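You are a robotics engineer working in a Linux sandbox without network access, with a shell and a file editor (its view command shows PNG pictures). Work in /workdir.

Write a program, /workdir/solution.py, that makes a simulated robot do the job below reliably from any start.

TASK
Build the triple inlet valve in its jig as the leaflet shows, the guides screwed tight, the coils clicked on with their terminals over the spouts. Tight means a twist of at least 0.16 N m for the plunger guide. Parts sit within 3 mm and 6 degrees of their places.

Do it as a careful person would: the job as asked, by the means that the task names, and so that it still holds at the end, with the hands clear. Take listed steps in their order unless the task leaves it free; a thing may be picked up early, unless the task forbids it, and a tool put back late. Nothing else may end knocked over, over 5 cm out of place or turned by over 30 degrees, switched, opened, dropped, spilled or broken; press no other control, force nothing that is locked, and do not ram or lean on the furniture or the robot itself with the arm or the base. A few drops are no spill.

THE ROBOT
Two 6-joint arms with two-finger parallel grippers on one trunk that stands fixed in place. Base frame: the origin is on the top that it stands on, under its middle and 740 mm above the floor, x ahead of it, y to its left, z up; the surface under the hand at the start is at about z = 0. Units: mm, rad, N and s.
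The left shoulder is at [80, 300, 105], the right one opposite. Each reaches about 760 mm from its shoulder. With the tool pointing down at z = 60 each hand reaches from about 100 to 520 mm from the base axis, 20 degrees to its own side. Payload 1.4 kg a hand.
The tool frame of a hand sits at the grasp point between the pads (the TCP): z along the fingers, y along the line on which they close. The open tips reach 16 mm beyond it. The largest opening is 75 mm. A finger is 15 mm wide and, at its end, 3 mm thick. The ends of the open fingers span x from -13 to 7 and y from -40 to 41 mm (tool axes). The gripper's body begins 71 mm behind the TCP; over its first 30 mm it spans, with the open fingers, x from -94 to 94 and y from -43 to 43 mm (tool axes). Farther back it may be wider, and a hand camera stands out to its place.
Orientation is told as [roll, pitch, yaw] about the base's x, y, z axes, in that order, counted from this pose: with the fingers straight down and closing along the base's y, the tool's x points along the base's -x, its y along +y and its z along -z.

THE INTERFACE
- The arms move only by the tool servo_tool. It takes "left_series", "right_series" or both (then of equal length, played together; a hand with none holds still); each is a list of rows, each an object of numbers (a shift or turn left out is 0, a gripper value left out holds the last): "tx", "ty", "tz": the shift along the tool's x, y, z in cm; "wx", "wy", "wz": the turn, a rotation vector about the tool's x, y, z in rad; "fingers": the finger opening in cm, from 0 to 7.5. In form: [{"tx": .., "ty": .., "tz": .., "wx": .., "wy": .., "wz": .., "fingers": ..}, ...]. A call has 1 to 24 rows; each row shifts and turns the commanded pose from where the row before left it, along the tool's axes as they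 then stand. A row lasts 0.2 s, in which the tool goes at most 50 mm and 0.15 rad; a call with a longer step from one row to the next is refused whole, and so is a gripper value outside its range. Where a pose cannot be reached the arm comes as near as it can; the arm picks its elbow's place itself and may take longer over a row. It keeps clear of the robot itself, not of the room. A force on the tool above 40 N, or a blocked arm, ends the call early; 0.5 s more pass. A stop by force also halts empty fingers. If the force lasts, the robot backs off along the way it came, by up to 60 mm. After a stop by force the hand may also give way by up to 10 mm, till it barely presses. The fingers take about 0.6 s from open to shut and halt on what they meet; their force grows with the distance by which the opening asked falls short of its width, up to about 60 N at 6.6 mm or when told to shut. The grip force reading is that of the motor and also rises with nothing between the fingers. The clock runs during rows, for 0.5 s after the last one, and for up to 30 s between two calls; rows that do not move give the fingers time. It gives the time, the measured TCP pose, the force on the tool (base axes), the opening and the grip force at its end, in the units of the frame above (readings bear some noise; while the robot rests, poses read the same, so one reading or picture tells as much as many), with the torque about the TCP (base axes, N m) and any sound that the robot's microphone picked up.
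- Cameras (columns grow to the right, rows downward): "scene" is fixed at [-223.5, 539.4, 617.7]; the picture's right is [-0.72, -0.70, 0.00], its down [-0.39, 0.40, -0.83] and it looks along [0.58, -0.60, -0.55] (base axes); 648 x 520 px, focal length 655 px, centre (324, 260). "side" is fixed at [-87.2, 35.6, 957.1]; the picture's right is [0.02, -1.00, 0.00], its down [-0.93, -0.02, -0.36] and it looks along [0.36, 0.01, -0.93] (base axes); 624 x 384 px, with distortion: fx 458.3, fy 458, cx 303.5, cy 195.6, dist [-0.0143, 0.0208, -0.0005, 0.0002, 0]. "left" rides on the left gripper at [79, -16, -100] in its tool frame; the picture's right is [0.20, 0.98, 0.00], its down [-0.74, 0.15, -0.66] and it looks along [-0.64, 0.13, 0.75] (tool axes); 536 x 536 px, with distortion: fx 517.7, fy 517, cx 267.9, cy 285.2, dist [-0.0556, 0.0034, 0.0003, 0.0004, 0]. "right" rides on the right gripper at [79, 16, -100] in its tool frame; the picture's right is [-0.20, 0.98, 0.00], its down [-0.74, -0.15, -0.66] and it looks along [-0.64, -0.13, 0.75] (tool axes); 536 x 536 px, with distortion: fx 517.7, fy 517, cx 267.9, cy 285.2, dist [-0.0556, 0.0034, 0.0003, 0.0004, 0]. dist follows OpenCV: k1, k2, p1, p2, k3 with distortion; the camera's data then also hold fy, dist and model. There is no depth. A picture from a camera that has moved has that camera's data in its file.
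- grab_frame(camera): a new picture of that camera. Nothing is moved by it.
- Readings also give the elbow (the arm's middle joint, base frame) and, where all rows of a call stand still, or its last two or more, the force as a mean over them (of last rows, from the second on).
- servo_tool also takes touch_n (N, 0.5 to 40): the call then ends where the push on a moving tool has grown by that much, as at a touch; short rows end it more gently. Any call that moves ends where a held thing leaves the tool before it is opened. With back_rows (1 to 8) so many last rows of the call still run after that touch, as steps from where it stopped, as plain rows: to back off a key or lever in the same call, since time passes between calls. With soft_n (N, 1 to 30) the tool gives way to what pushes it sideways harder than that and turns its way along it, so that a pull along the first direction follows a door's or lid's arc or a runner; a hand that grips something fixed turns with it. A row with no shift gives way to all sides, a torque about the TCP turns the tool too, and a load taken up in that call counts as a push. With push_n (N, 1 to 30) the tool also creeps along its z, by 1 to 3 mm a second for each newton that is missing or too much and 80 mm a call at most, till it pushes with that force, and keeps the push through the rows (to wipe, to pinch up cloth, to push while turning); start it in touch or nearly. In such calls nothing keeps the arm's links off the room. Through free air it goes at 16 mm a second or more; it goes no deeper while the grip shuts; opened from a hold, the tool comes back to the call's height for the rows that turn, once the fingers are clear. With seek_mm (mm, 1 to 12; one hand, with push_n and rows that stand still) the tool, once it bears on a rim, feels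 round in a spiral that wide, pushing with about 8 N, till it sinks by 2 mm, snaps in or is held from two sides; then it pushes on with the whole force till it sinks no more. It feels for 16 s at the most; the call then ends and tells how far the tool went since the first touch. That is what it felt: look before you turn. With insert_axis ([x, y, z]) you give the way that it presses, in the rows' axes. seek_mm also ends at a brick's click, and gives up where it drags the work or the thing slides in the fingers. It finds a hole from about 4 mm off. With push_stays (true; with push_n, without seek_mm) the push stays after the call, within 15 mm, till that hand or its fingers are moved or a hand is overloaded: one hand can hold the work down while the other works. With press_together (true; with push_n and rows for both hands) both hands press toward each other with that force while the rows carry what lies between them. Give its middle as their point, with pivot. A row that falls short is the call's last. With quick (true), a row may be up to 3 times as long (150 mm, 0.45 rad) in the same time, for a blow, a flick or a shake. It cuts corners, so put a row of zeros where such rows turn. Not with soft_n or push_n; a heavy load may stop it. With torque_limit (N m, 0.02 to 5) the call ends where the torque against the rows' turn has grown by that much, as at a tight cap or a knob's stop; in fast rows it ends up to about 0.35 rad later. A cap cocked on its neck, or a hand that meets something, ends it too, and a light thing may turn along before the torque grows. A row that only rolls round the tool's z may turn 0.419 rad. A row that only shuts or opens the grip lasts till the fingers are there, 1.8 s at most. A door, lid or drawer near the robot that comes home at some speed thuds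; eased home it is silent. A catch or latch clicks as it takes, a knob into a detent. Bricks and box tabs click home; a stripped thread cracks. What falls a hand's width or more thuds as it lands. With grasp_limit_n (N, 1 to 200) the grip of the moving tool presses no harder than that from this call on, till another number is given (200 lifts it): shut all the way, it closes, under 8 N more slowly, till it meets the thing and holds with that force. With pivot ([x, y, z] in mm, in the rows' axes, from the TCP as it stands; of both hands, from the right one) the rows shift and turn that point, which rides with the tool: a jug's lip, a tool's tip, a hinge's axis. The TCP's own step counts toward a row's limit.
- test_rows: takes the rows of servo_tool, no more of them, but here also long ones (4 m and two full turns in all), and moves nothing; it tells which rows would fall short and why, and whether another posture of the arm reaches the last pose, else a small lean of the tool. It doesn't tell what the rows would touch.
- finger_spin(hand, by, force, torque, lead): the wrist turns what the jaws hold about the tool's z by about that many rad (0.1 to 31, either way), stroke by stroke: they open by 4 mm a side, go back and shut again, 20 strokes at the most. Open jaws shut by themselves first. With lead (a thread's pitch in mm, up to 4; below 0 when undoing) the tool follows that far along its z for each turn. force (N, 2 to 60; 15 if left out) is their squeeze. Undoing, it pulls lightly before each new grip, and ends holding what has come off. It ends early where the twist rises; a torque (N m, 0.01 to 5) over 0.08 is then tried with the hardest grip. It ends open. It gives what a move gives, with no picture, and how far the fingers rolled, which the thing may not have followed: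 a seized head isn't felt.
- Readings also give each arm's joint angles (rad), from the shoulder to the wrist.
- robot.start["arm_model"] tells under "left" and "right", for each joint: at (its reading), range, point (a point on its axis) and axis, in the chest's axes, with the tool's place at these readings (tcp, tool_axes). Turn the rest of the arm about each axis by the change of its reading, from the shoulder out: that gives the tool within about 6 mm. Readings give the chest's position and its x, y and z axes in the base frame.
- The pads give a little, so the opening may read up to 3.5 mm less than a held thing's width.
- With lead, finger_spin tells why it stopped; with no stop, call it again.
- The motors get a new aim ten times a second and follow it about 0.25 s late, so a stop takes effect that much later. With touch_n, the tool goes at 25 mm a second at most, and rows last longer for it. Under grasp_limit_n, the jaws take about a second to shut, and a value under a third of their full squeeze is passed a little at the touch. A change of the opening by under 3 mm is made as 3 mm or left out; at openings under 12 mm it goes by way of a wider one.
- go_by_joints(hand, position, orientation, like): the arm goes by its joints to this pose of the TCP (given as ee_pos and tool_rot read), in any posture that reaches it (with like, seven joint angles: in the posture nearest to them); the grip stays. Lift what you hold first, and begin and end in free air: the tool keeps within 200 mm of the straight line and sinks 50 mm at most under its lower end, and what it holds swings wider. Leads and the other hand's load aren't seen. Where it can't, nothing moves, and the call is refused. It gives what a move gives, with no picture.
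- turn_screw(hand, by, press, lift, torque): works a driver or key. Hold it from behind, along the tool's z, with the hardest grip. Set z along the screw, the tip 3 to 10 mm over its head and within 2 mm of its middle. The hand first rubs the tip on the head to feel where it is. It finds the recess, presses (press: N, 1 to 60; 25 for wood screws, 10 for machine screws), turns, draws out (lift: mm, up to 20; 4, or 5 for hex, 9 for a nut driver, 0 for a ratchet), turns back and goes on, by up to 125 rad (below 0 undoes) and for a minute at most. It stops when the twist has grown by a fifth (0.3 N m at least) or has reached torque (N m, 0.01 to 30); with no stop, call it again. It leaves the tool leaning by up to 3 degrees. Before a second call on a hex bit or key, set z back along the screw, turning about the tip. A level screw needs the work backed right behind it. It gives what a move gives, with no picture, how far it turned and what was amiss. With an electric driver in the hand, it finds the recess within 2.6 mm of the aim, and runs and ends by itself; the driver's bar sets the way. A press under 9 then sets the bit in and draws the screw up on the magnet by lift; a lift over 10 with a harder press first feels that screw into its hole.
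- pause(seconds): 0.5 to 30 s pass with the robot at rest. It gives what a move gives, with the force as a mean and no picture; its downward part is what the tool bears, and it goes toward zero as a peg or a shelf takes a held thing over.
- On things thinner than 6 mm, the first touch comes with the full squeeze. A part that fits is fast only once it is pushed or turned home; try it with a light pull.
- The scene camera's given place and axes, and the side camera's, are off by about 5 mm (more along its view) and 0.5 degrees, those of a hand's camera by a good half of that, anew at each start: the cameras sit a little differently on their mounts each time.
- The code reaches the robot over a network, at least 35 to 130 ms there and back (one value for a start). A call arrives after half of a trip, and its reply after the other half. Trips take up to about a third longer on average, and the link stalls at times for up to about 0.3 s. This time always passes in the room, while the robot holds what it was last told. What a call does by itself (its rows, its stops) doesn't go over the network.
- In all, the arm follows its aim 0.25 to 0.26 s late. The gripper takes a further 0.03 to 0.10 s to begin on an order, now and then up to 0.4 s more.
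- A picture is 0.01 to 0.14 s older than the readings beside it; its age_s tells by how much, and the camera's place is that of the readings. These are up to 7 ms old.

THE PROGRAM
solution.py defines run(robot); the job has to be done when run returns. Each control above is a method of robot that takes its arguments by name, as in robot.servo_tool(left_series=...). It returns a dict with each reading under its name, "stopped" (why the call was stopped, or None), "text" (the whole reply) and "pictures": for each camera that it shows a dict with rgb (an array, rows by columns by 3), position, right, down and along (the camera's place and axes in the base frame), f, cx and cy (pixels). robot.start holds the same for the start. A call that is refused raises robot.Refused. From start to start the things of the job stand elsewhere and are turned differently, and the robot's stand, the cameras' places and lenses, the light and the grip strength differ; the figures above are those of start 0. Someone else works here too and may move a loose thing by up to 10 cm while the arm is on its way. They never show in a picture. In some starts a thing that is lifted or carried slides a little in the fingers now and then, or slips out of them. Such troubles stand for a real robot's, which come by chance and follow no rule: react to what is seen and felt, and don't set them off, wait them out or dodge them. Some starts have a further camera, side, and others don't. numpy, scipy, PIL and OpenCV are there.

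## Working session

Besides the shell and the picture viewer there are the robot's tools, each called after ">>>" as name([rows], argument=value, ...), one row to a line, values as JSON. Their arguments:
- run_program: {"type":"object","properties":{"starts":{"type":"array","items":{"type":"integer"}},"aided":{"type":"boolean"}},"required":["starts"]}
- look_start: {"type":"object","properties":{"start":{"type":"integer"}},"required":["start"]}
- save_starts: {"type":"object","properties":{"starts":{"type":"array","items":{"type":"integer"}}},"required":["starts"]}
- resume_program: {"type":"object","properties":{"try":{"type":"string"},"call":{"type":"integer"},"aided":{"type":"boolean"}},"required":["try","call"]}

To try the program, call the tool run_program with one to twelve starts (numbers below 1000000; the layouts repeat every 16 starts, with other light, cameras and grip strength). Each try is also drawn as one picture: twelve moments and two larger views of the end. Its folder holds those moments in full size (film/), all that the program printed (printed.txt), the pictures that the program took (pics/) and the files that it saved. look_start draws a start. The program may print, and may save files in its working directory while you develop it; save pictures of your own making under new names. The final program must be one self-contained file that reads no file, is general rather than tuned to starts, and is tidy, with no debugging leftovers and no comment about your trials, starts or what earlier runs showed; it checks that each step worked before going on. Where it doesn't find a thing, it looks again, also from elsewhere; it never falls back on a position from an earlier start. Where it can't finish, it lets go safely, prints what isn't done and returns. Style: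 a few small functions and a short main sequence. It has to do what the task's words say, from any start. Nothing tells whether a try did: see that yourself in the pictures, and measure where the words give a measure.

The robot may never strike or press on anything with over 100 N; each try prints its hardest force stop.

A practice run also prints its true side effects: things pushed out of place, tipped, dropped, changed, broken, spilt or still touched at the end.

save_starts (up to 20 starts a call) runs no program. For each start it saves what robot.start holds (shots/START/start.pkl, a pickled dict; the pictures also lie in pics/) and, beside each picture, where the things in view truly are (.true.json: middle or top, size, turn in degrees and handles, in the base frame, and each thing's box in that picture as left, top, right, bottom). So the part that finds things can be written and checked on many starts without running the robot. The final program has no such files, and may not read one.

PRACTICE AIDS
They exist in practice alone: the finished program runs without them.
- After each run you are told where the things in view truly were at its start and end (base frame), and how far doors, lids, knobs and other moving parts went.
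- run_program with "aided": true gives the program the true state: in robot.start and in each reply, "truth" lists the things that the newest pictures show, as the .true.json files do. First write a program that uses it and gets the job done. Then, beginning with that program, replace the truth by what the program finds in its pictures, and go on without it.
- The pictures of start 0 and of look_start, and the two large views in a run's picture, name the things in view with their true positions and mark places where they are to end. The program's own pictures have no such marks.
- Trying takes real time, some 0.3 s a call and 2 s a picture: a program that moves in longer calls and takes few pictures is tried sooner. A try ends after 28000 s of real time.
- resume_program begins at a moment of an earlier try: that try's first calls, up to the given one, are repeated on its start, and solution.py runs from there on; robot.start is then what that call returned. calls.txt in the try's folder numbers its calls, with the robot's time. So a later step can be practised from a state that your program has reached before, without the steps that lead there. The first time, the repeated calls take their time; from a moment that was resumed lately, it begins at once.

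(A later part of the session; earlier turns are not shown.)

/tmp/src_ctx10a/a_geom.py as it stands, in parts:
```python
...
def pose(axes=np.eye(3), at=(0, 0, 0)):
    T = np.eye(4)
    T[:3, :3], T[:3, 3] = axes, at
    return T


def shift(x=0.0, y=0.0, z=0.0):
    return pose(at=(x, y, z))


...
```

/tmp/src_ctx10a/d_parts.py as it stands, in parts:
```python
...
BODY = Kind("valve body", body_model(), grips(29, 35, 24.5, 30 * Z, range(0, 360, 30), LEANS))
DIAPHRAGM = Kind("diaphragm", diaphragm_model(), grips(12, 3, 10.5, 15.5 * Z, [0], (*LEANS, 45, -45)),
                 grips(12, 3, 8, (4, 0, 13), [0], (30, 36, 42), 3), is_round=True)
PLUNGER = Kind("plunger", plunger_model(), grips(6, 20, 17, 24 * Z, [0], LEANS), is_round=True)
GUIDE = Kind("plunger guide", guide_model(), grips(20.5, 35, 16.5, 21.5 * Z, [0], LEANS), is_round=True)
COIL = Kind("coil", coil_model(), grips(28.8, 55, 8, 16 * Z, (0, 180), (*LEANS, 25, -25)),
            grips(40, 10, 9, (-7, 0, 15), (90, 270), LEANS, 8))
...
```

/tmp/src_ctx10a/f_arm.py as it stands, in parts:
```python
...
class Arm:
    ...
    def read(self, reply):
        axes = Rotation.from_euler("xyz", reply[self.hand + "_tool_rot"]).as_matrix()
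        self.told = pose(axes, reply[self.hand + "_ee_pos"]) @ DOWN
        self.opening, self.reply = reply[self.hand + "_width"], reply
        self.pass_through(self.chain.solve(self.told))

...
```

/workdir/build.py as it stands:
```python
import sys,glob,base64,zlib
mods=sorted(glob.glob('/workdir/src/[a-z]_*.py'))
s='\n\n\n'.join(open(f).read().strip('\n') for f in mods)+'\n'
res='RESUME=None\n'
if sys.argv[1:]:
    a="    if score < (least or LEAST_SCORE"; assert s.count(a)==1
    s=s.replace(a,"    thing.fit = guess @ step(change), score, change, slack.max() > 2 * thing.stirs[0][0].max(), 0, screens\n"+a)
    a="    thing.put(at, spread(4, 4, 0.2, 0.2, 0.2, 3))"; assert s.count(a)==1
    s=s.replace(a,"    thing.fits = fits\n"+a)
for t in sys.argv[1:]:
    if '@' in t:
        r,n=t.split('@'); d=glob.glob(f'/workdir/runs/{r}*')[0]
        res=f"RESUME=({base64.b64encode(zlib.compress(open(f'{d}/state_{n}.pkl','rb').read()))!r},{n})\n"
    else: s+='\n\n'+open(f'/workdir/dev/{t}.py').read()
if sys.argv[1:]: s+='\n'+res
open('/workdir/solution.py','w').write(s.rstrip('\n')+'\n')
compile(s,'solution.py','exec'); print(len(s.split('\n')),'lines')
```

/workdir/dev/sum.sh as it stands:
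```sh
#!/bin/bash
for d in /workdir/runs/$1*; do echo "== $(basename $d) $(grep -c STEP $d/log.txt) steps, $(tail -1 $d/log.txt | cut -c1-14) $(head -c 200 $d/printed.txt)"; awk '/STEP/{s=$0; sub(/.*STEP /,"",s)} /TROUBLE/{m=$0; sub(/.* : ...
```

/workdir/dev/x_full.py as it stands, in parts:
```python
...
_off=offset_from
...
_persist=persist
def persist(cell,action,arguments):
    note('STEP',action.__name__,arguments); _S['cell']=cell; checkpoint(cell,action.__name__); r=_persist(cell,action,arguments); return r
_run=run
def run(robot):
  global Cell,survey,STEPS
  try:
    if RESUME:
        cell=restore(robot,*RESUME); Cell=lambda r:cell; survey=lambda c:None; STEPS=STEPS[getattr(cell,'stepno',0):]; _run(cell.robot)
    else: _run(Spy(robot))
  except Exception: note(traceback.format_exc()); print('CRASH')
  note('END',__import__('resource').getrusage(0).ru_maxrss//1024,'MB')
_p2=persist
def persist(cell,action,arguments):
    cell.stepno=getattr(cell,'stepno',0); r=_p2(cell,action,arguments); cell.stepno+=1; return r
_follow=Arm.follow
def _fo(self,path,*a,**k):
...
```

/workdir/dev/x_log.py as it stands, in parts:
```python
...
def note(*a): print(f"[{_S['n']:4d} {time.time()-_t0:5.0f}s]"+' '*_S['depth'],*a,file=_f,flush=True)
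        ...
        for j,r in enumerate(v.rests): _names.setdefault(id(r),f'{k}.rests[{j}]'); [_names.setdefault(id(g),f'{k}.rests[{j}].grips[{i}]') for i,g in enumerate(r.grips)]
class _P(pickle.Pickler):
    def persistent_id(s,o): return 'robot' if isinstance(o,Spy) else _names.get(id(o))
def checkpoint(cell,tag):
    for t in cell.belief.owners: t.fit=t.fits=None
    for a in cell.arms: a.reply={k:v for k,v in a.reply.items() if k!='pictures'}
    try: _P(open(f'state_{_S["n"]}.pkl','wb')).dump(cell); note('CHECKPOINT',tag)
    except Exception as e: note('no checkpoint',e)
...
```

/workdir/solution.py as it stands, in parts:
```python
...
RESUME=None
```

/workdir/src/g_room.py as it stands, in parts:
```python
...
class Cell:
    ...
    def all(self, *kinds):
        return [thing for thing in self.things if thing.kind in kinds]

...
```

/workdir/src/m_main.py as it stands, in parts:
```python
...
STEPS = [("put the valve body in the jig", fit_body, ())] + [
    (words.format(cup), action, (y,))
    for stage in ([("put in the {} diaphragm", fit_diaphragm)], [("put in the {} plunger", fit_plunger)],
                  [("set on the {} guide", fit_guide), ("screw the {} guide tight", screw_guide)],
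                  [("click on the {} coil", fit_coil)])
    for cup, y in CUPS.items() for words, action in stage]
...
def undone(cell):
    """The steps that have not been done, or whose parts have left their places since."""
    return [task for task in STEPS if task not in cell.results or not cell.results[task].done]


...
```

```bash
cd /workdir; python3 - <<'E'
import re
s=open('/workdir/dev/x_full.py').read()
s=s.replace('''def persist(cell,action,arguments):
    note('STEP',action.__name__,arguments); _S['cell']=cell; checkpoint(cell,action.__name__); r=_persist(cell,action,arguments); return r''','''def persist(cell,task):
    if RESUME and task not in undone(cell): return
    note('STEP',task[1].__name__,task[2]); _S['cell']=cell; checkpoint(cell,task[1].__name__); return _persist(cell,task)''')
s=s.replace('''_p2=persist
def persist(cell,action,arguments):
    cell.stepno=getattr(cell,'stepno',0); r=_p2(cell,action,arguments); cell.stepno+=1; return r
''','')
s=s.replace("STEPS=STEPS[getattr(cell,'stepno',0):]; _run(cell.robot)","upgrade(cell); _run(cell.robot)")
s+='''
def upgrade(cell):
    if hasattr(cell,'results'): return
    cell.results={}
    for t in cell.belief.owners: t.covers=[]
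    for task in STEPS[:cell.stepno]:
        kind=dict(fit_body=BODY,fit_diaphragm=DIAPHRAGM,fit_plunger=PLUNGER,fit_coil=COIL).get(task[1].__name__,GUIDE)
        seat=cell.all(BODY)[0].pose@shift(0,*task[2])
        cell.results[task]=min((t for t in cell.belief.owners[2:] if t.kind is kind and t.done),key=lambda t:_off(t,seat)[0])
'''
open('/workdir/dev/x_full.py','w').write(s)
s=open('/workdir/dev/x_log.py').read()
s=s.replace("class _P(pickle.Pickler):","_names.update({id(t):f'STEPS[{i}]' for i,t in enumerate(STEPS)})\nclass _P(pickle.Pickler):")
open('/workdir/dev/x_log.py','w').write(s)
E
grep -l "left the tool\|no longer as it" runs/0[34]*/log.txt | while read f; do awk -v f=${f:5:13} '/STEP/{s=$0; sub(/.*STEP /,"",s)} /\] +(pick|insert|set_down|click|screw_on|put_away|close_on)/{p=$0; sub(/^\[[^]]*\] +/,"",p); p=substr(p,1,14); n0=substr($0,2,4)+0} /left the tool/{if(p!=lp||s!=ls)print f,s,"LEFT in",p,"after",substr($0,2,4)-n0; lp=p;ls=s} /TROUBLE.*no longer/{if(p!=lp||s!=ls)print f,s,"NOLONGER in",p,"after",substr($0,2,4)-n0; lp=p;ls=s}' $f; done
```

```text
031_start88/l fit_guide (55.0,) NOLONGER in close_on right after 10
035_start80/l fit_body () LEFT in insert left 12 after 1
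037_start136/ fit_diaphragm (-55.0,) NOLONGER in insert left 8 after 97
037_start136/ fit_diaphragm (-55.0,) LEFT in close_on left  after 5
037_start136/ fit_diaphragm (-55.0,) NOLONGER in insert left 8 after 14
037_start152/ fit_diaphragm (55.0,) LEFT in set_down right after 2
037_start94/l fit_coil (-55.0,) NOLONGER in close_on right after 34
041_start209/ fit_coil (0.0,) LEFT in close_on left  after 4
041_start312/ fit_body () LEFT in close_on left  after 3
041_start328/ fit_body () LEFT in insert left 12 after 2
041_start328/ fit_diaphragm (55.0,) LEFT in close_on left  after 33
044_start355/ fit_plunger (-55.0,) NOLONGER in close_on right after 5
044_start355/ fit_plunger (-55.0,) NOLONGER in insert right 1 after 2
044_start355/ fit_plunger (55.0,) NOLONGER in close_on right after 5
045_start369/ screw_guide (0.0,) LEFT in close_on left  after 10
045_start371/ screw_guide (55.0,) LEFT in close_on right after 5
045_start374/ fit_body () LEFT in insert left 12 after 1
045_start374/ fit_guide (0.0,) LEFT in close_on right after 4
046_start381/ fit_diaphragm (-55.0,) NOLONGER in insert left 8 after 65
046_start385/ fit_coil (55.0,) LEFT in close_on left  after 16
047_start451/ screw_guide (55.0,) LEFT in close_on right after 7
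```

```bash
cd /workdir; python3 build.py x_log x_full 047_start451@624
```

```text
2089 lines
```

>>> resume_program(try="047_start451", call=624)

```text
start 451: the program ran to its end; ended at 1919 s after 457 calls; force stops 0; side effects: none; picture: runs/048_start451/film.png
truly, at the start (base frame, mm): valve body middle [213.0, 322.0, 17.0], turned -136.0 degrees; diaphragm middle [413.0, 40.0, 10.0], turned 57.0 degrees; diaphragm middle [429.0, -25.0, 10.0], turned 20.0 degrees; diaphragm middle [344.0, 202.0, 10.0], turned -14.0 degrees; plunger middle [355.0, -265.0, 20.0], turned -90.0 degrees; plunger guide middle [184.0, -193.0, 14.0], turned -146.0 degrees; coil middle [258.0, -346.0, 12.0], turned -125.0 degrees; plunger guide middle [210.0, 14.0, 14.0], turned -159.0 degrees; coil middle [476.0, -351.0, 12.0], turned -16.0 degrees; plunger guide middle [443.0, -500.0, 14.0], turned 111.0 degrees; coil middle [422.0, -102.0, 12.0], turned -100.0 degrees; leaflet middle [623.0, -166.0, 133.0], turned -86.0 degrees
truly, at the end (base frame, mm): valve body middle [304.0, -101.0, 25.0], turned -90.0 degrees; diaphragm middle [305.0, -45.0, 44.0], turned 63.0 degrees; diaphragm middle [305.0, -100.0, 44.0], turned -54.0 degrees; diaphragm middle [304.0, -155.0, 44.0], turned -119.0 degrees; plunger guide middle [306.0, -46.0, 60.0], turned 170.0 degrees; coil middle [299.0, -46.0, 71.0], turned -90.0 degrees; plunger guide middle [305.0, -101.0, 60.0], turned 158.0 degrees; coil middle [298.0, -101.0, 71.0], turned -90.0 degrees; plunger guide middle [305.0, -156.0, 60.0], turned -127.0 degrees; coil middle [298.0, -156.0, 71.0], turned -91.0 degrees
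```

```bash
cd /workdir; dev/sum.sh 048 20 | cut -c1-150; grep -v "test_rows\|see jig\|see valve\|offset\|glide\|fingers\|settle\|see rack\|leaflet" runs/048_start451/log.txt | cut -c1-130 | head -90
```

```text
== 048_start451 5 steps, [1081  2310s]  
[ 630  1238s] fit_guide (55.0,) :: the plunger does not sit in its place
[ 655  1303s] fit_guide (55.0,) :: the diaphragm does not sit in its place
[ 624  1224s] STEP fit_guide (55.0,)
[ 624  1224s] CHECKPOINT fit_guide
[ 624  1224s] find_parts
[ 624  1224s] confirm plunger@[300. -48.  59.]
[ 626  1229s]    see diaphragm ok s=0.40 WIDE (6.4 1.5 -0.1 0.0 0.0 -0.0)
[ 626  1229s]    see plunger NO s=0.05  (0.2 0.1 -0.4 0.0 -0.0 -0.0)
[ 628  1234s]    see diaphragm NO s=0.34  (-0.1 -0.3 -0.6 0.1 0.0 -0.0)
[ 628  1234s]    see plunger NO s=0.07  (0.2 -0.2 0.4 -0.0 0.0 -0.0)
[ 630  1238s]    see diaphragm NO s=0.33  (-0.3 -0.6 1.4 0.0 0.0 0.0)
[ 630  1238s]    see plunger NO s=0.14  (-0.7 0.3 1.5 -0.0 0.0 0.0)
[ 630  1238s]  !! TROUBLE in confirm : the plunger does not sit in its place
[ 630  1238s] free_hands
[ 631  1239s] find_parts
[ 631  1239s]  comb_table
[ 631  1239s]   search_at
[ 633  1244s]      see plunger NO s=0.07  (-0.2 0.2 0.5 -0.1 0.1 -0.0)
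[ 633  1244s]      see plunger NO s=0.05  (-0.1 0.2 0.2 -0.0 0.0 0.0)
[ 633  1244s]      see plunger NO s=0.20  (-0.0 0.0 -0.2 0.0 -0.2 -0.0)
[ 633  1245s]      see plunger NO s=0.29  (0.3 -0.0 -0.2 -0.0 0.0 0.0)
[ 633  1245s]    identify plunger [ 270. -267.    5.] False 0.6s ['0.00@1:162', '0.00@1:121', '0.00@1:-60', '0.00@1:-56', '0.00@1:
[ 633  1246s]      see plunger NO s=0.18  (0.7 -2.4 -1.3 0.8 0.1 -0.0)
[ 633  1246s]    identify plunger [ 310. -267.    5.] False 0.6s ['0.00@1:177', '0.00@1:174', '0.00@1:164', '0.00@1:-57', '0.00@1:
[ 633  1246s]      see plunger NO s=0.20  (-4.1 14.7 0.5 -0.0 -0.0 0.0)
[ 633  1246s]    identify plunger [ 350. -267.    5.] False 0.4s ['0.16@0:0', '0.00@1:89', '0.00@1:41', '0.00@1:-90', '0.00@1:-178
[ 633  1246s]   search_at
[ 635  1254s]      see plunger NO s=0.24  (-0.3 0.1 0.5 0.1 -0.3 -0.0)
[ 635  1254s]      see plunger NO s=0.19  (-0.3 -0.2 0.9 0.4 0.0 -0.0)
[ 635  1254s]      see plunger NO s=0.16  (-0.2 0.4 0.5 -0.1 -0.2 0.0)
[ 635  1255s]      see plunger NO s=0.32  (-0.0 0.0 -0.1 -0.0 -0.0 0.0)
[ 635  1255s]    identify plunger [ 270. -267.    5.] False 0.4s ['0.00@1:133', '0.00@1:125', '0.00@1:-63', '0.00@1:-56', '0.00@1:
[ 635  1255s]      see plunger NO s=0.28  (-0.0 0.0 0.0 -0.0 0.0 -0.0)
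[ 635  1255s]    identify plunger [ 350. -267.    5.] False 0.4s ['0.00@1:60', '0.00@1:-142', '0.00@1:-121', '0.00@1:-116', '0.00@
[ 635  1255s]   search_at
[ 637  1260s]      see plunger NO s=0.10  (-0.2 0.1 0.3 0.0 -0.1 -0.0)
[ 637  1260s]      see plunger NO s=0.05  (-0.2 0.1 0.3 0.0 -0.0 -0.0)
[ 637  1261s]      see plunger NO s=0.28  (-6.7 11.5 -0.5 -0.0 -0.0 -0.0)
[ 637  1261s]    identify plunger [ 270. -267.    5.] False 0.5s ['0.00@1:6', '0.00@1:16', '0.00@1:-176', '0.00@1:-172', '0.00@1:-
[ 637  1261s]      see plunger NO s=0.25  (-0.5 0.5 1.2 -0.0 0.0 0.0)
[ 637  1261s]    identify plunger [ 310. -267.    5.] False 0.4s ['0.00@1:85', '0.00@1:54', '0.00@1:-95', '0.00@1:-75', '0.00@1:-1
[ 637  1261s]   search_at
[ 639  1266s]      see plunger NO s=0.17  (-0.4 0.0 1.0 0.0 0.0 -0.0)
[ 639  1266s]      see plunger NO s=0.09  (-0.2 -0.2 0.6 0.1 0.2 -0.0)
[ 639  1267s]      see plunger NO s=0.26  (0.2 -0.1 -0.7 -0.0 -0.0 0.0)
[ 639  1267s]    identify plunger [ 310. -267.    5.] False 0.5s ['0.00@1:95', '0.00@1:62', '0.00@1:-88', '0.00@1:-82', '0.00@1:-5
[ 639  1267s]      see plunger NO s=0.27  (-15.0 2.9 -0.5 0.0 -0.0 -0.0)
[ 639  1267s]    identify plunger [ 350. -267.    5.] False 0.4s ['0.00@1:172', '0.00@1:0', '0.00@1:-90', '0.00@1:-61', '0.00@1:-1
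[ 639  1267s]   search_at
[ 641  1271s]      see plunger NO s=0.10  (-0.3 -0.0 0.3 0.1 -0.1 -0.0)
[ 641  1271s]      see plunger NO s=0.07  (-0.3 -0.2 0.3 0.1 -0.0 -0.0)
[ 641  1271s]      see plunger NO s=0.16  (-0.9 0.2 1.6 -0.0 0.5 0.0)
[ 641  1271s]   search_at
[ 643  1275s]      see plunger NO s=0.42  (0.1 0.2 0.3 -0.0 0.0 -0.0)
[ 643  1275s]    identify plunger [210. -63.   0.] False 0.5s ['0.00@1:119', '0.00@1:112', '0.00@1:110', '0.00@1:100', '0.00@1:-68
[ 643  1275s]   search_at
[ 645  1279s]      see plunger NO s=0.33  (-0.7 0.1 1.7 0.0 0.0 0.0)
[ 645  1279s]    identify plunger [204. -63.   0.] False 0.5s ['0.00@1:88', '0.00@1:79', '0.00@1:74', '0.00@1:-129', '0.00@1:-122'
[ 645  1279s]   search_at
[ 647  1284s]      see plunger NO s=0.34  (0.0 -0.4 0.8 0.0 0.0 0.0)
[ 647  1284s]    identify plunger [207. -69.   0.] False 0.5s ['0.00@1:163', '0.00@1:135', '0.00@1:12', '0.00@1:-180', '0.00@1:-17
[ 647  1284s]   search_at
[ 649  1289s]      see plunger ok s=0.50  (-0.2 -0.3 -1.8 -0.0 0.0 -0.1)
[ 649  1289s]    identify plunger [ 84. -12.   0.] True 0.4s ['0.49@1:78', '0.49@1:77', '0.48@1:85', '0.00@1:-100', '0.00@0:-0']
[ 649  1289s] confirm diaphragm@[306. -49.  44.]
[ 651  1293s]    see diaphragm NO s=0.27  (-0.8 0.1 -0.0 -0.0 0.0 0.0)
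[ 653  1298s]    see diaphragm NO s=0.27 WIDE (-5.1 -0.5 0.3 0.1 0.0 0.0)
[ 655  1303s]    see diaphragm NO s=0.27 WIDE (-6.3 -0.0 0.1 0.1 -0.1 0.0)
[ 655  1303s]  !! TROUBLE in confirm : the diaphragm does not sit in its place
[ 655  1303s] free_hands
[ 655  1303s] find_parts
[ 655  1303s]  comb_table
[ 655  1303s]   search_at
[ 657  1307s]      see diaphragm ok s=0.76  (1.7 0.9 4.5 0.0 -0.0 0.0)
[ 657  1307s]    identify diaphragm [210. -63.   0.] True 0.5s ['0.70@0:0', '0.64@1:-152', '0.62@1:-151', '0.62@1:-150', '0.48@1:-
[ 657  1307s] confirm valve body@[ 298. -102.   25.]
[ 659  1310s] fetch diaphragm@[207. -65.  10.]
[ 659  1310s]  pick right diaphragm@[207. -65.  10.]
[ 659  1310s]   reach_for right diaphragm@[207. -65.  10.]
[ 662  1316s]      see diaphragm ok s=0.71  (-1.3 -0.0 1.5 0.0 -0.0 -0.0)
[ 664  1318s]      see diaphragm ok s=0.66  (-0.8 -0.0 1.1 0.0 -0.0 0.0)
[ 665  1319s]   close_on right diaphragm@[206. -64.  10.]
[ 666  1320s]      see diaphragm ok s=0.64  (-0.4 -0.4 0.7 0.0 -0.0 0.0)
[ 669  1327s]     see diaphragm* ok s=0.67  (-0.6 -0.3 0.7 -0.1 0.3 0.0)
[ 669  1327s] insert right 8
[ 672  1336s]    see diaphragm* ok s=0.61  (-0.0 -0.0 0.0 0.2 0.1 0.2)
[ 674  1342s]    see diaphragm* ok s=0.61  (-0.0 -0.1 0.1 0.1 0.0 0.1)
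[ 679  1350s]    see diaphragm* ok s=0.61  (-0.4 -0.2 0.9 0.2 0.1 0.2)
[ 683  1360s]    see diaphragm* ok s=0.60  (-0.8 -0.4 1.7 0.1 -0.1 0.1)
[ 683  1360s] let_go right 28.7
[ 685  1367s] confirm diaphragm@[302. -47.  45.] right
[ 686  1368s]    see diaphragm ok s=0.67  (-0.1 -0.5 1.2 -0.0 -0.0 -0.0)
```

```bash
cd /workdir; cat > dev/t39.py <<'E'
import glob,re,collections
C=collections.defaultdict(list)
for d in sorted(glob.glob('/workdir/runs/04[3-7]_*')):
    st=None; ph=None
    for l in open(d+'/log.txt'):
        m=re.search(r'STEP (\w+)',l)
        if m: st=m[1]; ph=None
        m=re.search(r'\] +(insert|let_go|confirm|fetch|free_hands|find_parts|screw_on)',l)
        if m: ph=m[1]
        m=re.search(r'see (diaphragm|plunger g|valve bod|coil) ok s=([\d.]+) WIDE \((\S+) (\S+)',l)
        if m and ph in('insert','confirm','screw_on'): C[st,ph,m[1]].append((d[-3:],m[2],round((float(m[3])**2+float(m[4])**2)**.5,1)))
for k,v in sorted(C.items()): print(k,len(v),v[:7])
E
python3 dev/t39.py | cut -c1-220
```

```text
('fit_coil', 'insert', 'valve bod') 1 [('375', '0.72', 0.3)]
('fit_guide', 'confirm', 'valve bod') 1 [('449', '0.84', 1.1)]
('fit_guide', 'insert', 'diaphragm') 13 [('424', '0.69', 2.0), ('356', '0.66', 2.4), ('358', '0.74', 2.2), ('363', '0.70', 1.6), ('364', '0.76', 1.9), ('365', '0.70', 2.5), ('366', '0.63', 1.9)]
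('fit_guide', 'insert', 'valve bod') 1 [('344', '0.58', 0.9)]
('screw_guide', 'confirm', 'valve bod') 1 [('360', '0.71', 1.0)]
```

```bash
cd /workdir; cat > dev/t40.py <<'E'
import glob,re,collections,numpy as np
C=collections.defaultdict(list)
for d in sorted(glob.glob('/workdir/runs/04[3-7]_*')):
    st=None; ph=None; k=0
    for l in open(d+'/log.txt'):
        m=re.search(r'STEP (\w+)',l)
        if m: st=m[1]; ph=None
        m=re.search(r'\] +(insert|let_go|confirm|fetch|free_hands|find_parts|screw_on)',l)
        if m: ph=m[1]; k=0
        if re.search(r'see .*\* ',l): k+=1
        m=re.search(r'see (diaphragm|plunger g|plunger|valve bod|coil) (ok|NO) s=([\d.]+) (WIDE)?',l)
        if m and ph=='confirm': C[st,ph,m[1]].append(float(m[3]))
        if m and ph=='insert' and k==1: C[st,ph,m[1],m[4] or ''].append(float(m[3]))
for k,v in sorted(C.items()): print(k,len(v),np.sort(v)[:6],np.median(v))
E
python3 dev/t40.py | cut -c1-220
```

```text
('fit_body', 'confirm', 'valve bod') 53 [0.57 0.58 0.58 0.58 0.59 0.59] 0.64
('fit_coil', 'confirm', 'coil') 153 [0.56 0.56 0.58 0.58 0.58 0.59] 0.67
('fit_coil', 'confirm', 'plunger g') 153 [0.45 0.46 0.48 0.49 0.5  0.5 ] 0.63
('fit_coil', 'confirm', 'valve bod') 152 [0.49 0.49 0.49 0.49 0.5  0.53] 0.69
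('fit_coil', 'insert', 'plunger g', '') 153 [0.41 0.44 0.45 0.45 0.46 0.46] 0.54
('fit_coil', 'insert', 'valve bod', '') 152 [0.47 0.48 0.48 0.48 0.5  0.51] 0.68
('fit_diaphragm', 'confirm', 'diaphragm') 158 [0.55 0.56 0.59 0.59 0.6  0.6 ] 0.69
('fit_diaphragm', 'confirm', 'valve bod') 158 [0.55 0.58 0.59 0.6  0.6  0.6 ] 0.66
('fit_diaphragm', 'insert', 'valve bod', '') 161 [0.52 0.56 0.56 0.57 0.58 0.58] 0.63
('fit_guide', 'confirm', 'diaphragm') 1 [0.] 0.0
('fit_guide', 'confirm', 'plunger g') 153 [0.48 0.5  0.5  0.51 0.51 0.51] 0.58
('fit_guide', 'confirm', 'valve bod') 151 [0.5  0.54 0.54 0.57 0.57 0.57] 0.65
('fit_guide', 'insert', 'diaphragm', '') 141 [0.24 0.6  0.61 0.62 0.62 0.62] 0.7
('fit_guide', 'insert', 'diaphragm', 'WIDE') 13 [0.63 0.66 0.66 0.68 0.69 0.69] 0.7
('fit_guide', 'insert', 'plunger', '') 108 [0.01 0.21 0.22 0.25 0.26 0.29] 0.63
('fit_guide', 'insert', 'valve bod', '') 154 [0.54 0.56 0.58 0.58 0.59 0.59] 0.67
('fit_plunger', 'confirm', 'diaphragm') 158 [0.61 0.64 0.64 0.65 0.65 0.65] 0.74
('fit_plunger', 'confirm', 'plunger') 158 [0.27 0.39 0.43 0.53 0.55 0.55] 0.72
('fit_plunger', 'confirm', 'valve bod') 158 [0.53 0.56 0.57 0.58 0.59 0.6 ] 0.68
('fit_plunger', 'insert', 'diaphragm', '') 156 [0.59 0.59 0.61 0.61 0.62 0.62] 0.69
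('fit_plunger', 'insert', 'valve bod', '') 156 [0.53 0.56 0.58 0.59 0.6  0.6 ] 0.68
('screw_guide', 'confirm', 'plunger g') 153 [0.5  0.51 0.51 0.51 0.52 0.52] 0.59
('screw_guide', 'confirm', 'valve bod') 153 [0.47 0.5  0.51 0.53 0.53 0.53] 0.64
```

```bash
cd /workdir; cp -r src /tmp/src_ctx10b; python3 build.py x_log x_full
```

```text
2089 lines
```

>>> run_program(starts=[460,461,462,463,464,465,466,467,468,469,470,472])

```text
start 460: the program ran to its end; ended at 1546 s after 826 calls; force stops 0; side effects: none; picture: runs/049_start460/film.png
truly, at the start (base frame, mm): valve body middle [389.0, 187.0, 17.0], turned 88.0 degrees; diaphragm middle [185.0, -125.0, 10.0], turned -138.0 degrees; plunger middle [275.0, -265.0, 20.0], turned -90.0 degrees; diaphragm middle [417.0, 49.0, 10.0], turned 75.0 degrees; plunger middle [315.0, -265.0, 20.0], turned -90.0 degrees; diaphragm middle [393.0, -24.0, 10.0], turned 110.0 degrees; plunger middle [355.0, -265.0, 20.0], turned -90.0 degrees; plunger guide middle [268.0, -537.0, 14.0], turned 114.0 degrees; coil middle [436.0, -383.0, 12.0], turned 27.0 degrees; plunger guide middle [406.0, -171.0, 14.0], turned 161.0 degrees; coil middle [308.0, -485.0, 12.0], turned -75.0 degrees; plunger guide middle [189.0, -251.0, 14.0], turned -91.0 degrees; coil middle [120.0, -465.0, 12.0], turned -116.0 degrees; leaflet middle [626.0, -30.0, 133.0], turned -100.0 degrees
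truly, at the end (base frame, mm): valve body middle [303.0, -101.0, 25.0], turned -90.0 degrees; diaphragm middle [304.0, -156.0, 44.0], turned -176.0 degrees; diaphragm middle [304.0, -101.0, 44.0], turned -129.0 degrees; diaphragm middle [305.0, -46.0, 44.0], turned 169.0 degrees; plunger guide middle [305.0, -46.0, 60.0], turned 89.0 degrees; coil middle [298.0, -156.0, 71.0], turned -91.0 degrees; plunger guide middle [305.0, -101.0, 60.0], turned -75.0 degrees; coil middle [298.0, -46.0, 71.0], turned -90.0 degrees; plunger guide middle [304.0, -156.0, 60.0], turned -93.0 degrees; coil middle [298.0, -101.0, 71.0], turned -90.0 degrees

start 461: the program ran to its end; ended at 1725 s after 920 calls; force stops 0; side effects: none; picture: runs/049_start461/film.png
truly, at the start (base frame, mm): valve body middle [164.0, -84.0, 17.0], turned 139.0 degrees; diaphragm middle [306.0, 86.0, 10.0], turned -129.0 degrees; diaphragm middle [379.0, 308.0, 10.0], turned -48.0 degrees; diaphragm middle [459.0, -143.0, 10.0], turned 169.0 degrees; plunger guide middle [575.0, -315.0, 14.0], turned -26.0 degrees; coil middle [458.0, -309.0, 12.0], turned 98.0 degrees; plunger guide middle [381.0, -69.0, 14.0], turned 156.0 degrees; coil middle [279.0, -284.0, 12.0], turned -90.0 degrees; plunger guide middle [307.0, -435.0, 14.0], turned 156.0 degrees; coil middle [453.0, -189.0, 12.0], turned -91.0 degrees; leaflet middle [618.0, -20.0, 133.0], turned -94.0 degrees
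truly, at the end (base frame, mm): valve body middle [303.0, -49.0, 25.0], turned -90.0 degrees; diaphragm middle [305.0, -49.0, 44.0], turned 155.0 degrees; diaphragm middle [304.0, -104.0, 44.0], turned -122.0 degrees; diaphragm middle [305.0, 6.0, 44.0], turned 165.0 degrees; plunger guide middle [305.0, 6.0, 60.0], turned -109.0 degrees; coil middle [298.0, 6.0, 71.0], turned -91.0 degrees; plunger guide middle [305.0, -49.0, 60.0], turned -39.0 degrees; coil middle [298.0, -104.0, 71.0], turned -91.0 degrees; plunger guide middle [304.0, -104.0, 60.0], turned -62.0 degrees; coil middle [298.0, -49.0, 71.0], turned -91.0 degrees

start 462: the program ran to its end; ended at 1576 s after 856 calls; force stops 0; side effects: none; picture: runs/049_start462/film.png
truly, at the start (base frame, mm): valve body middle [188.0, 391.0, 17.0], turned 11.0 degrees; diaphragm middle [375.0, 394.0, 10.0], turned -174.0 degrees; plunger middle [275.0, 35.0, 20.0], turned -90.0 degrees; diaphragm middle [222.0, 554.0, 10.0], turned 121.0 degrees; plunger middle [315.0, 35.0, 20.0], turned -90.0 degrees; diaphragm middle [316.0, 553.0, 10.0], turned 73.0 degrees; plunger middle [355.0, 35.0, 20.0], turned -90.0 degrees; plunger guide middle [81.0, 95.0, 14.0], turned 116.0 degrees; coil middle [200.0, 124.0, 12.0], turned -126.0 degrees; plunger guide middle [178.0, -16.0, 14.0], turned 154.0 degrees; coil middle [456.0, -55.0, 12.0], turned -175.0 degrees; plunger guide middle [98.0, -29.0, 14.0], turned -41.0 degrees; coil middle [320.0, -142.0, 12.0], turned 77.0 degrees; leaflet middle [554.0, 214.0, 133.0], turned -91.0 degrees
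truly, at the end (base frame, mm): valve body middle [303.0, 199.0, 25.0], turned -90.0 degrees; diaphragm middle [304.0, 200.0, 44.0], turned 143.0 degrees; diaphragm middle [304.0, 145.0, 44.0], turned 35.0 degrees; diaphragm middle [305.0, 254.0, 44.0], turned 7.0 degrees; plunger guide middle [305.0, 199.0, 60.0], turned -91.0 degrees; coil middle [298.0, 199.0, 71.0], turned -90.0 degrees; plunger guide middle [304.0, 144.0, 60.0], turned -136.0 degrees; coil middle [298.0, 254.0, 71.0], turned -90.0 degrees; plunger guide middle [305.0, 254.0, 60.0], turned 177.0 degrees; coil middle [298.0, 144.0, 71.0], turned -90.0 degrees; leaflet middle [554.0, 214.0, 133.0], turned -91.0 degrees

start 463: the program ran to its end; ended at 1673 s after 888 calls; force stops 0; side effects: none; picture: runs/049_start463/film.png
truly, at the start (base frame, mm): valve body middle [345.0, 313.0, 17.0], turned -78.0 degrees; diaphragm middle [455.0, 171.0, 10.0], turned 167.0 degrees; diaphragm middle [512.0, 310.0, 10.0], turned 180.0 degrees; diaphragm middle [444.0, -29.0, 10.0], turned -174.0 degrees; plunger guide middle [508.0, -277.0, 14.0], turned 140.0 degrees; coil middle [484.0, -112.0, 12.0], turned -170.0 degrees; plunger guide middle [361.0, -303.0, 14.0], turned -36.0 degrees; coil middle [242.0, -392.0, 12.0], turned 17.0 degrees; plunger guide middle [452.0, 92.0, 14.0], turned -62.0 degrees; coil middle [203.0, -254.0, 12.0], turned -65.0 degrees; leaflet middle [629.0, 52.0, 133.0], turned -91.0 degrees
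truly, at the end (base frame, mm): valve body middle [303.0, 1.0, 25.0], turned -90.0 degrees; diaphragm middle [304.0, 1.0, 44.0], turned 124.0 degrees; diaphragm middle [304.0, 55.0, 44.0], turned 91.0 degrees; diaphragm middle [304.0, -54.0, 44.0], turned -161.0 degrees; plunger guide middle [304.0, 56.0, 60.0], turned -37.0 degrees; coil middle [298.0, 1.0, 71.0], turned -90.0 degrees; plunger guide middle [304.0, 1.0, 60.0], turned -16.0 degrees; coil middle [298.0, -54.0, 71.0], turned -91.0 degrees; plunger guide middle [304.0, -54.0, 60.0], turned 137.0 degrees; coil middle [298.0, 56.0, 71.0], turned -91.0 degrees

start 464: the program ran to its end; ended at 1758 s after 974 calls; force stops 0; side effects: none; picture: runs/049_start464/film.png
truly, at the start (base frame, mm): valve body middle [411.0, 148.0, 17.0], turned 88.0 degrees; diaphragm middle [306.0, 261.0, 10.0], turned 57.0 degrees; diaphragm middle [341.0, 316.0, 10.0], turned 179.0 degrees; diaphragm middle [85.0, -32.0, 10.0], turned 27.0 degrees; plunger guide middle [2.0, -111.0, 14.0], turned 14.0 degrees; coil middle [375.0, -294.0, 12.0], turned 89.0 degrees; plunger guide middle [343.0, 16.0, 14.0], turned -43.0 degrees; coil middle [105.0, -134.0, 12.0], turned -143.0 degrees; plunger guide middle [148.0, -72.0, 14.0], turned -95.0 degrees; coil middle [253.0, -328.0, 12.0], turned 144.0 degrees; leaflet middle [601.0, -79.0, 133.0], turned -91.0 degrees
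truly, at the end (base frame, mm): valve body middle [254.0, -49.0, 25.0], turned -90.0 degrees; diaphragm middle [256.0, -49.0, 44.0], turned 95.0 degrees; diaphragm middle [255.0, -104.0, 44.0], turned 116.0 degrees; diaphragm middle [255.0, 6.0, 44.0], turned -23.0 degrees; plunger guide middle [255.0, -49.0, 60.0], turned -126.0 degrees; coil middle [248.0, -49.0, 71.0], turned -91.0 degrees; plunger guide middle [256.0, 6.0, 60.0], turned -165.0 degrees; coil middle [248.0, -104.0, 71.0], turned -90.0 degrees; plunger guide middle [255.0, -104.0, 60.0], turned 142.0 degrees; coil middle [249.0, 6.0, 71.0], turned -90.0 degrees

start 465: the program ran to its end; ended at 1807 s after 950 calls; force stops 0; side effects: none; picture: runs/049_start465/film.png
truly, at the start (base frame, mm): valve body middle [213.0, 341.0, 17.0], turned 176.0 degrees; diaphragm middle [160.0, 54.0, 10.0], turned 157.0 degrees; plunger middle [225.0, -115.0, 20.0], turned -90.0 degrees; diaphragm middle [161.0, 191.0, 10.0], turned 148.0 degrees; plunger middle [265.0, -115.0, 20.0], turned -90.0 degrees; diaphragm middle [346.0, 209.0, 10.0], turned 108.0 degrees; plunger middle [305.0, -115.0, 20.0], turned -90.0 degrees; plunger guide middle [253.0, -305.0, 14.0], turned 159.0 degrees; coil middle [424.0, -236.0, 12.0], turned 140.0 degrees; plunger guide middle [358.0, -185.0, 14.0], turned -86.0 degrees; coil middle [380.0, -74.0, 12.0], turned -40.0 degrees; plunger guide middle [409.0, 20.0, 14.0], turned 10.0 degrees; coil middle [58.0, -123.0, 12.0], turned 149.0 degrees; leaflet middle [569.0, 158.0, 133.0], turned -82.0 degrees
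truly, at the end (base frame, mm): valve body middle [254.0, 51.0, 25.0], turned -90.0 degrees; diaphragm middle [256.0, 106.0, 44.0], turned 166.0 degrees; diaphragm middle [255.0, 51.0, 44.0], turned 119.0 degrees; diaphragm middle [255.0, -4.0, 44.0], turned 74.0 degrees; plunger guide middle [255.0, 106.0, 60.0], turned 162.0 degrees; coil middle [248.0, 106.0, 71.0], turned -90.0 degrees; plunger guide middle [255.0, 51.0, 60.0], turned -56.0 degrees; coil middle [248.0, 51.0, 71.0], turned -90.0 degrees; plunger guide middle [255.0, -4.0, 60.0], turned 99.0 degrees; coil middle [248.0, -4.0, 71.0], turned -90.0 degrees

start 466: the program ran to its end; ended at 1607 s after 870 calls; force stops 0; side effects: none; picture: runs/049_start466/film.png
truly, at the start (base frame, mm): valve body middle [423.0, 353.0, 17.0], turned -105.0 degrees; diaphragm middle [283.0, 233.0, 10.0], turned 108.0 degrees; plunger middle [225.0, -115.0, 20.0], turned -90.0 degrees; diaphragm middle [403.0, 176.0, 10.0], turned 159.0 degrees; plunger middle [265.0, -115.0, 20.0], turned -90.0 degrees; diaphragm middle [96.0, 35.0, 10.0], turned -30.0 degrees; plunger guide middle [376.0, -94.0, 14.0], turned 155.0 degrees; coil middle [148.0, -60.0, 12.0], turned -132.0 degrees; plunger guide middle [182.0, 97.0, 14.0], turned 102.0 degrees; coil middle [36.0, -130.0, 12.0], turned -119.0 degrees; plunger guide middle [348.0, -340.0, 14.0], turned 142.0 degrees; coil middle [456.0, -48.0, 12.0], turned -155.0 degrees; leaflet middle [619.0, 65.0, 133.0], turned -91.0 degrees
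truly, at the end (base frame, mm): valve body middle [254.0, 49.0, 25.0], turned -90.0 degrees; diaphragm middle [254.0, -5.0, 44.0], turned 151.0 degrees; diaphragm middle [256.0, 104.0, 44.0], turned 139.0 degrees; diaphragm middle [256.0, 50.0, 44.0], turned 14.0 degrees; plunger guide middle [255.0, 49.0, 60.0], turned 29.0 degrees; coil middle [249.0, 104.0, 71.0], turned -91.0 degrees; plunger guide middle [256.0, 104.0, 60.0], turned 58.0 degrees; coil middle [248.0, -6.0, 71.0], turned -91.0 degrees; plunger guide middle [255.0, -6.0, 60.0], turned -112.0 degrees; coil middle [248.0, 49.0, 71.0], turned -90.0 degrees

start 467: the program ran to its end; ended at 1616 s after 851 calls; force stops 0; side effects: none; picture: runs/049_start467/film.png
truly, at the start (base frame, mm): valve body middle [213.0, 322.0, 17.0], turned -136.0 degrees; diaphragm middle [413.0, 40.0, 10.0], turned 57.0 degrees; plunger middle [275.0, -265.0, 20.0], turned -90.0 degrees; diaphragm middle [429.0, -25.0, 10.0], turned 20.0 degrees; plunger middle [315.0, -265.0, 20.0], turned -90.0 degrees; diaphragm middle [344.0, 202.0, 10.0], turned -14.0 degrees; plunger middle [355.0, -265.0, 20.0], turned -90.0 degrees; plunger guide middle [184.0, -193.0, 14.0], turned -146.0 degrees; coil middle [258.0, -346.0, 12.0], turned -125.0 degrees; plunger guide middle [210.0, 14.0, 14.0], turned -159.0 degrees; coil middle [476.0, -351.0, 12.0], turned -16.0 degrees; plunger guide middle [443.0, -500.0, 14.0], turned 111.0 degrees; coil middle [422.0, -102.0, 12.0], turned -100.0 degrees; leaflet middle [623.0, -166.0, 133.0], turned -86.0 degrees
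truly, at the end (base frame, mm): valve body middle [303.0, -99.0, 25.0], turned -90.0 degrees; diaphragm middle [304.0, -44.0, 44.0], turned 26.0 degrees; diaphragm middle [304.0, -99.0, 44.0], turned -55.0 degrees; diaphragm middle [304.0, -154.0, 44.0], turned -117.0 degrees; plunger guide middle [304.0, -154.0, 60.0], turned -105.0 degrees; coil middle [298.0, -154.0, 71.0], turned -90.0 degrees; plunger guide middle [305.0, -99.0, 60.0], turned -39.0 degrees; coil middle [298.0, -99.0, 71.0], turned -90.0 degrees; plunger guide middle [305.0, -44.0, 60.0], turned 149.0 degrees; coil middle [298.0, -44.0, 71.0], turned -90.0 degrees

start 468: the program ran to its end; ended at 1680 s after 930 calls; force stops 0; side effects: none; picture: runs/049_start468/film.png
truly, at the start (base frame, mm): valve body middle [197.0, -95.0, 17.0], turned -167.0 degrees; diaphragm middle [82.0, -109.0, 10.0], turned -164.0 degrees; plunger middle [275.0, -365.0, 20.0], turned -90.0 degrees; diaphragm middle [310.0, 134.0, 10.0], turned 68.0 degrees; plunger middle [315.0, -365.0, 20.0], turned -90.0 degrees; diaphragm middle [413.0, -216.0, 10.0], turned -114.0 degrees; plunger middle [355.0, -365.0, 20.0], turned -90.0 degrees; plunger guide middle [447.0, -366.0, 14.0], turned 171.0 degrees; coil middle [279.0, -478.0, 12.0], turned 12.0 degrees; plunger guide middle [230.0, -205.0, 14.0], turned -48.0 degrees; coil middle [159.0, -319.0, 12.0], turned -66.0 degrees; plunger guide middle [45.0, -463.0, 14.0], turned -61.0 degrees; coil middle [396.0, -425.0, 12.0], turned -111.0 degrees; leaflet middle [612.0, -110.0, 133.0], turned -97.0 degrees
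truly, at the end (base frame, mm): valve body middle [303.0, -200.0, 25.0], turned -90.0 degrees; diaphragm middle [305.0, -145.0, 44.0], turned 148.0 degrees; diaphragm middle [305.0, -200.0, 44.0], turned 22.0 degrees; diaphragm middle [304.0, -255.0, 44.0], turned -111.0 degrees; plunger guide middle [305.0, -200.0, 60.0], turned -99.0 degrees; coil middle [298.0, -200.0, 71.0], turned -91.0 degrees; plunger guide middle [305.0, -255.0, 60.0], turned 172.0 degrees; coil middle [299.0, -145.0, 71.0], turned -91.0 degrees; plunger guide middle [305.0, -145.0, 60.0], turned 30.0 degrees; coil middle [298.0, -255.0, 71.0], turned -91.0 degrees

start 469: the program ran to its end; ended at 1709 s after 849 calls; force stops 0; side effects: none; picture: runs/049_start469/film.png
truly, at the start (base frame, mm): valve body middle [423.0, 234.0, 17.0], turned -145.0 degrees; diaphragm middle [140.0, 196.0, 10.0], turned 114.0 degrees; plunger middle [275.0, -115.0, 20.0], turned -90.0 degrees; diaphragm middle [266.0, 225.0, 10.0], turned 45.0 degrees; plunger middle [315.0, -115.0, 20.0], turned -90.0 degrees; diaphragm middle [368.0, 396.0, 10.0], turned -127.0 degrees; plunger middle [355.0, -115.0, 20.0], turned -90.0 degrees; plunger guide middle [345.0, -216.0, 14.0], turned -11.0 degrees; coil middle [130.0, 65.0, 12.0], turned -154.0 degrees; plunger guide middle [191.0, 41.0, 14.0], turned 87.0 degrees; coil middle [410.0, 30.0, 12.0], turned -83.0 degrees; plunger guide middle [460.0, -105.0, 14.0], turned -85.0 degrees; coil middle [132.0, -88.0, 12.0], turned 79.0 degrees; leaflet middle [632.0, 80.0, 133.0], turned -92.0 degrees
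truly, at the end (base frame, mm): valve body middle [303.0, 51.0, 25.0], turned -91.0 degrees; diaphragm middle [305.0, 106.0, 44.0], turned 97.0 degrees; diaphragm middle [304.0, -4.0, 44.0], turned 22.0 degrees; diaphragm middle [305.0, 51.0, 44.0], turned -135.0 degrees; plunger guide middle [305.0, 51.0, 60.0], turned 73.0 degrees; coil middle [298.0, 51.0, 71.0], turned -91.0 degrees; plunger guide middle [305.0, 106.0, 60.0], turned -111.0 degrees; coil middle [299.0, 106.0, 71.0], turned -91.0 degrees; plunger guide middle [304.0, -4.0, 60.0], turned -22.0 degrees; coil middle [298.0, -4.0, 71.0], turned -90.0 degrees

start 470: the program ran to its end; ended at 1915 s after 1045 calls; force stops 0; side effects: none; picture: runs/049_start470/film.png
truly, at the start (base frame, mm): valve body middle [175.0, -53.0, 17.0], turned 170.0 degrees; diaphragm middle [403.0, 264.0, 10.0], turned -165.0 degrees; diaphragm middle [360.0, 390.0, 10.0], turned 50.0 degrees; diaphragm middle [353.0, 170.0, 10.0], turned -50.0 degrees; plunger guide middle [343.0, -400.0, 14.0], turned 151.0 degrees; coil middle [139.0, -364.0, 12.0], turned -85.0 degrees; plunger guide middle [439.0, -24.0, 14.0], turned -63.0 degrees; coil middle [355.0, -292.0, 12.0], turned 99.0 degrees; plunger guide middle [466.0, -190.0, 14.0], turned -43.0 degrees; coil middle [322.0, -235.0, 12.0], turned 158.0 degrees; leaflet middle [641.0, -58.0, 133.0], turned -98.0 degrees
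truly, at the end (base frame, mm): valve body middle [304.0, 1.0, 25.0], turned -91.0 degrees; diaphragm middle [305.0, 55.0, 44.0], turned -175.0 degrees; diaphragm middle [305.0, 1.0, 44.0], turned -103.0 degrees; diaphragm middle [304.0, -54.0, 44.0], turned -94.0 degrees; plunger guide middle [305.0, -54.0, 60.0], turned -77.0 degrees; coil middle [299.0, 56.0, 71.0], turned -90.0 degrees; plunger guide middle [306.0, 56.0, 60.0], turned -67.0 degrees; coil middle [298.0, 1.0, 71.0], turned -90.0 degrees; plunger guide middle [305.0, 1.0, 60.0], turned -70.0 degrees; coil middle [298.0, -54.0, 71.0], turned -91.0 degrees

start 472: the program ran to its end; ended at 2339 s after 1679 calls; force stops 0; side effects: none; picture: runs/049_start472/film.png
truly, at the start (base frame, mm): valve body middle [30.0, 473.0, 17.0], turned 152.0 degrees; diaphragm middle [316.0, 237.0, 10.0], turned 172.0 degrees; diaphragm middle [5.0, 228.0, 10.0], turned 106.0 degrees; diaphragm middle [302.0, 300.0, 10.0], turned 43.0 degrees; plunger guide middle [457.0, -153.0, 14.0], turned -46.0 degrees; coil middle [113.0, -3.0, 12.0], turned -141.0 degrees; plunger guide middle [370.0, -190.0, 14.0], turned -49.0 degrees; coil middle [321.0, -31.0, 12.0], turned -39.0 degrees; plunger guide middle [134.0, -115.0, 14.0], turned -140.0 degrees; coil middle [316.0, 150.0, 12.0], turned 24.0 degrees; leaflet middle [466.0, 283.0, 133.0], turned -91.0 degrees
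truly, at the end (base frame, mm): valve body middle [203.0, 200.0, 25.0], turned -91.0 degrees; diaphragm middle [205.0, 200.0, 44.0], turned -144.0 degrees; diaphragm middle [204.0, 144.0, 44.0], turned 68.0 degrees; plunger guide middle [205.0, 200.0, 60.0], turned -15.0 degrees; coil middle [198.0, 145.0, 71.0], turned -90.0 degrees; plunger guide middle [205.0, 255.0, 60.0], turned -51.0 degrees; coil middle [199.0, 255.0, 71.0], turned -90.0 degrees; plunger guide middle [204.0, 145.0, 60.0], turned 74.0 degrees; coil middle [198.0, 200.0, 71.0], turned -90.0 degrees; leaflet middle [466.0, 283.0, 133.0], turned -91.0 degrees
```

```bash
cd /workdir; dev/sum.sh 049 7 | cut -c1-150; for d in runs/049*; do echo $(basename $d) $(grep -c "see plunger ok" $d/log.txt) pre-insp: $(awk '/STEP fit_guide/{on=1;next} on&&/see plunger (ok|NO)/{printf "%s ",$(NF-6)$(NF-7); on=0}' $d/log.txt); done; grep -c TROUBLE runs/049_start472/log.txt; awk '/STEP/{s=$0; sub(/.*STEP /,"",s)} /TROUBLE/{m=$0; sub(/.* : /,"",m); if(m!=last||$2!=ln) print s,"::",m; last=m; ln=$2}' runs/049_start472/log.txt | sort | uniq -c
```

```text
== 049_start460 16 steps, [ 826  2039s]  
== 049_start461 16 steps, [ 920  2285s]  
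== 049_start462 16 steps, [ 856  2082s]  
== 049_start463 16 steps, [ 888  2185s]  
== 049_start464 16 steps, [ 974  2271s]  
== 049_start465 16 steps, [ 950  2307s]  
== 049_start466 16 steps, [ 870  2205s]  
== 049_start467 16 steps, [ 851  2128s]  
== 049_start468 16 steps, [ 930  2258s]  
[ 827  2096s] fit_coil (55.0,) :: there is no free way for the arm
[ 842  2105s] fit_coil (55.0,) :: there is no free way for the arm
[ 858  2114s] fit_coil (55.0,) :: there is no free way for the arm
== 049_start469 16 steps, [ 849  2187s]  
== 049_start470 16 steps, [1045  2353s]  
[  81   178s] fit_body () :: a place on the table cannot be seen
[ 137   306s] fit_body () :: a place on the table cannot be seen
== 049_start472 16 steps, [1679  3133s]  
[ 227   452s] fit_diaphragm (55.0,) :: there is no free way for the arm
[ 253   474s] fit_diaphragm (55.0,) :: there is no free way for the arm
[ 278   495s] fit_diaphragm (55.0,) :: there is no free way for the arm
[ 300   517s] fit_diaphragm (55.0,) :: there is no free way for the arm
[ 325   541s] fit_diaphragm (55.0,) :: there is no free way for the arm
[ 344   560s] fit_diaphragm (55.0,) :: there is no free way for the arm
[ 365   579s] fit_diaphragm (55.0,) :: there is no free way for the arm
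049_start460 20 pre-insp: s=0.69ok s=0.69ok s=0.66ok
049_start461 19 pre-insp: s=0.58ok s=0.55ok s=0.66ok
049_start462 20 pre-insp: s=0.67ok s=0.70ok s=0.68ok
049_start463 21 pre-insp: s=0.63ok s=0.52ok s=0.49ok
049_start464 20 pre-insp: s=0.65ok s=0.52ok s=0.53ok
049_start465 24 pre-insp: s=0.77ok s=0.60ok s=0.63ok
049_start466 18 pre-insp: s=0.75ok s=0.73ok s=0.28NO
049_start467 19 pre-insp: s=0.74ok s=0.76ok s=0.71ok
049_start468 21 pre-insp: s=0.70ok s=0.64ok s=0.54ok
049_start469 21 pre-insp: s=0.67ok s=0.60ok s=0.58ok
049_start470 22 pre-insp: s=0.67ok s=0.75ok s=0.69ok
049_start472 23 pre-insp: s=0.60ok s=0.54ok s=0.55ok
87
     29 fit_diaphragm (55.0,) :: there is no free way for the arm
```

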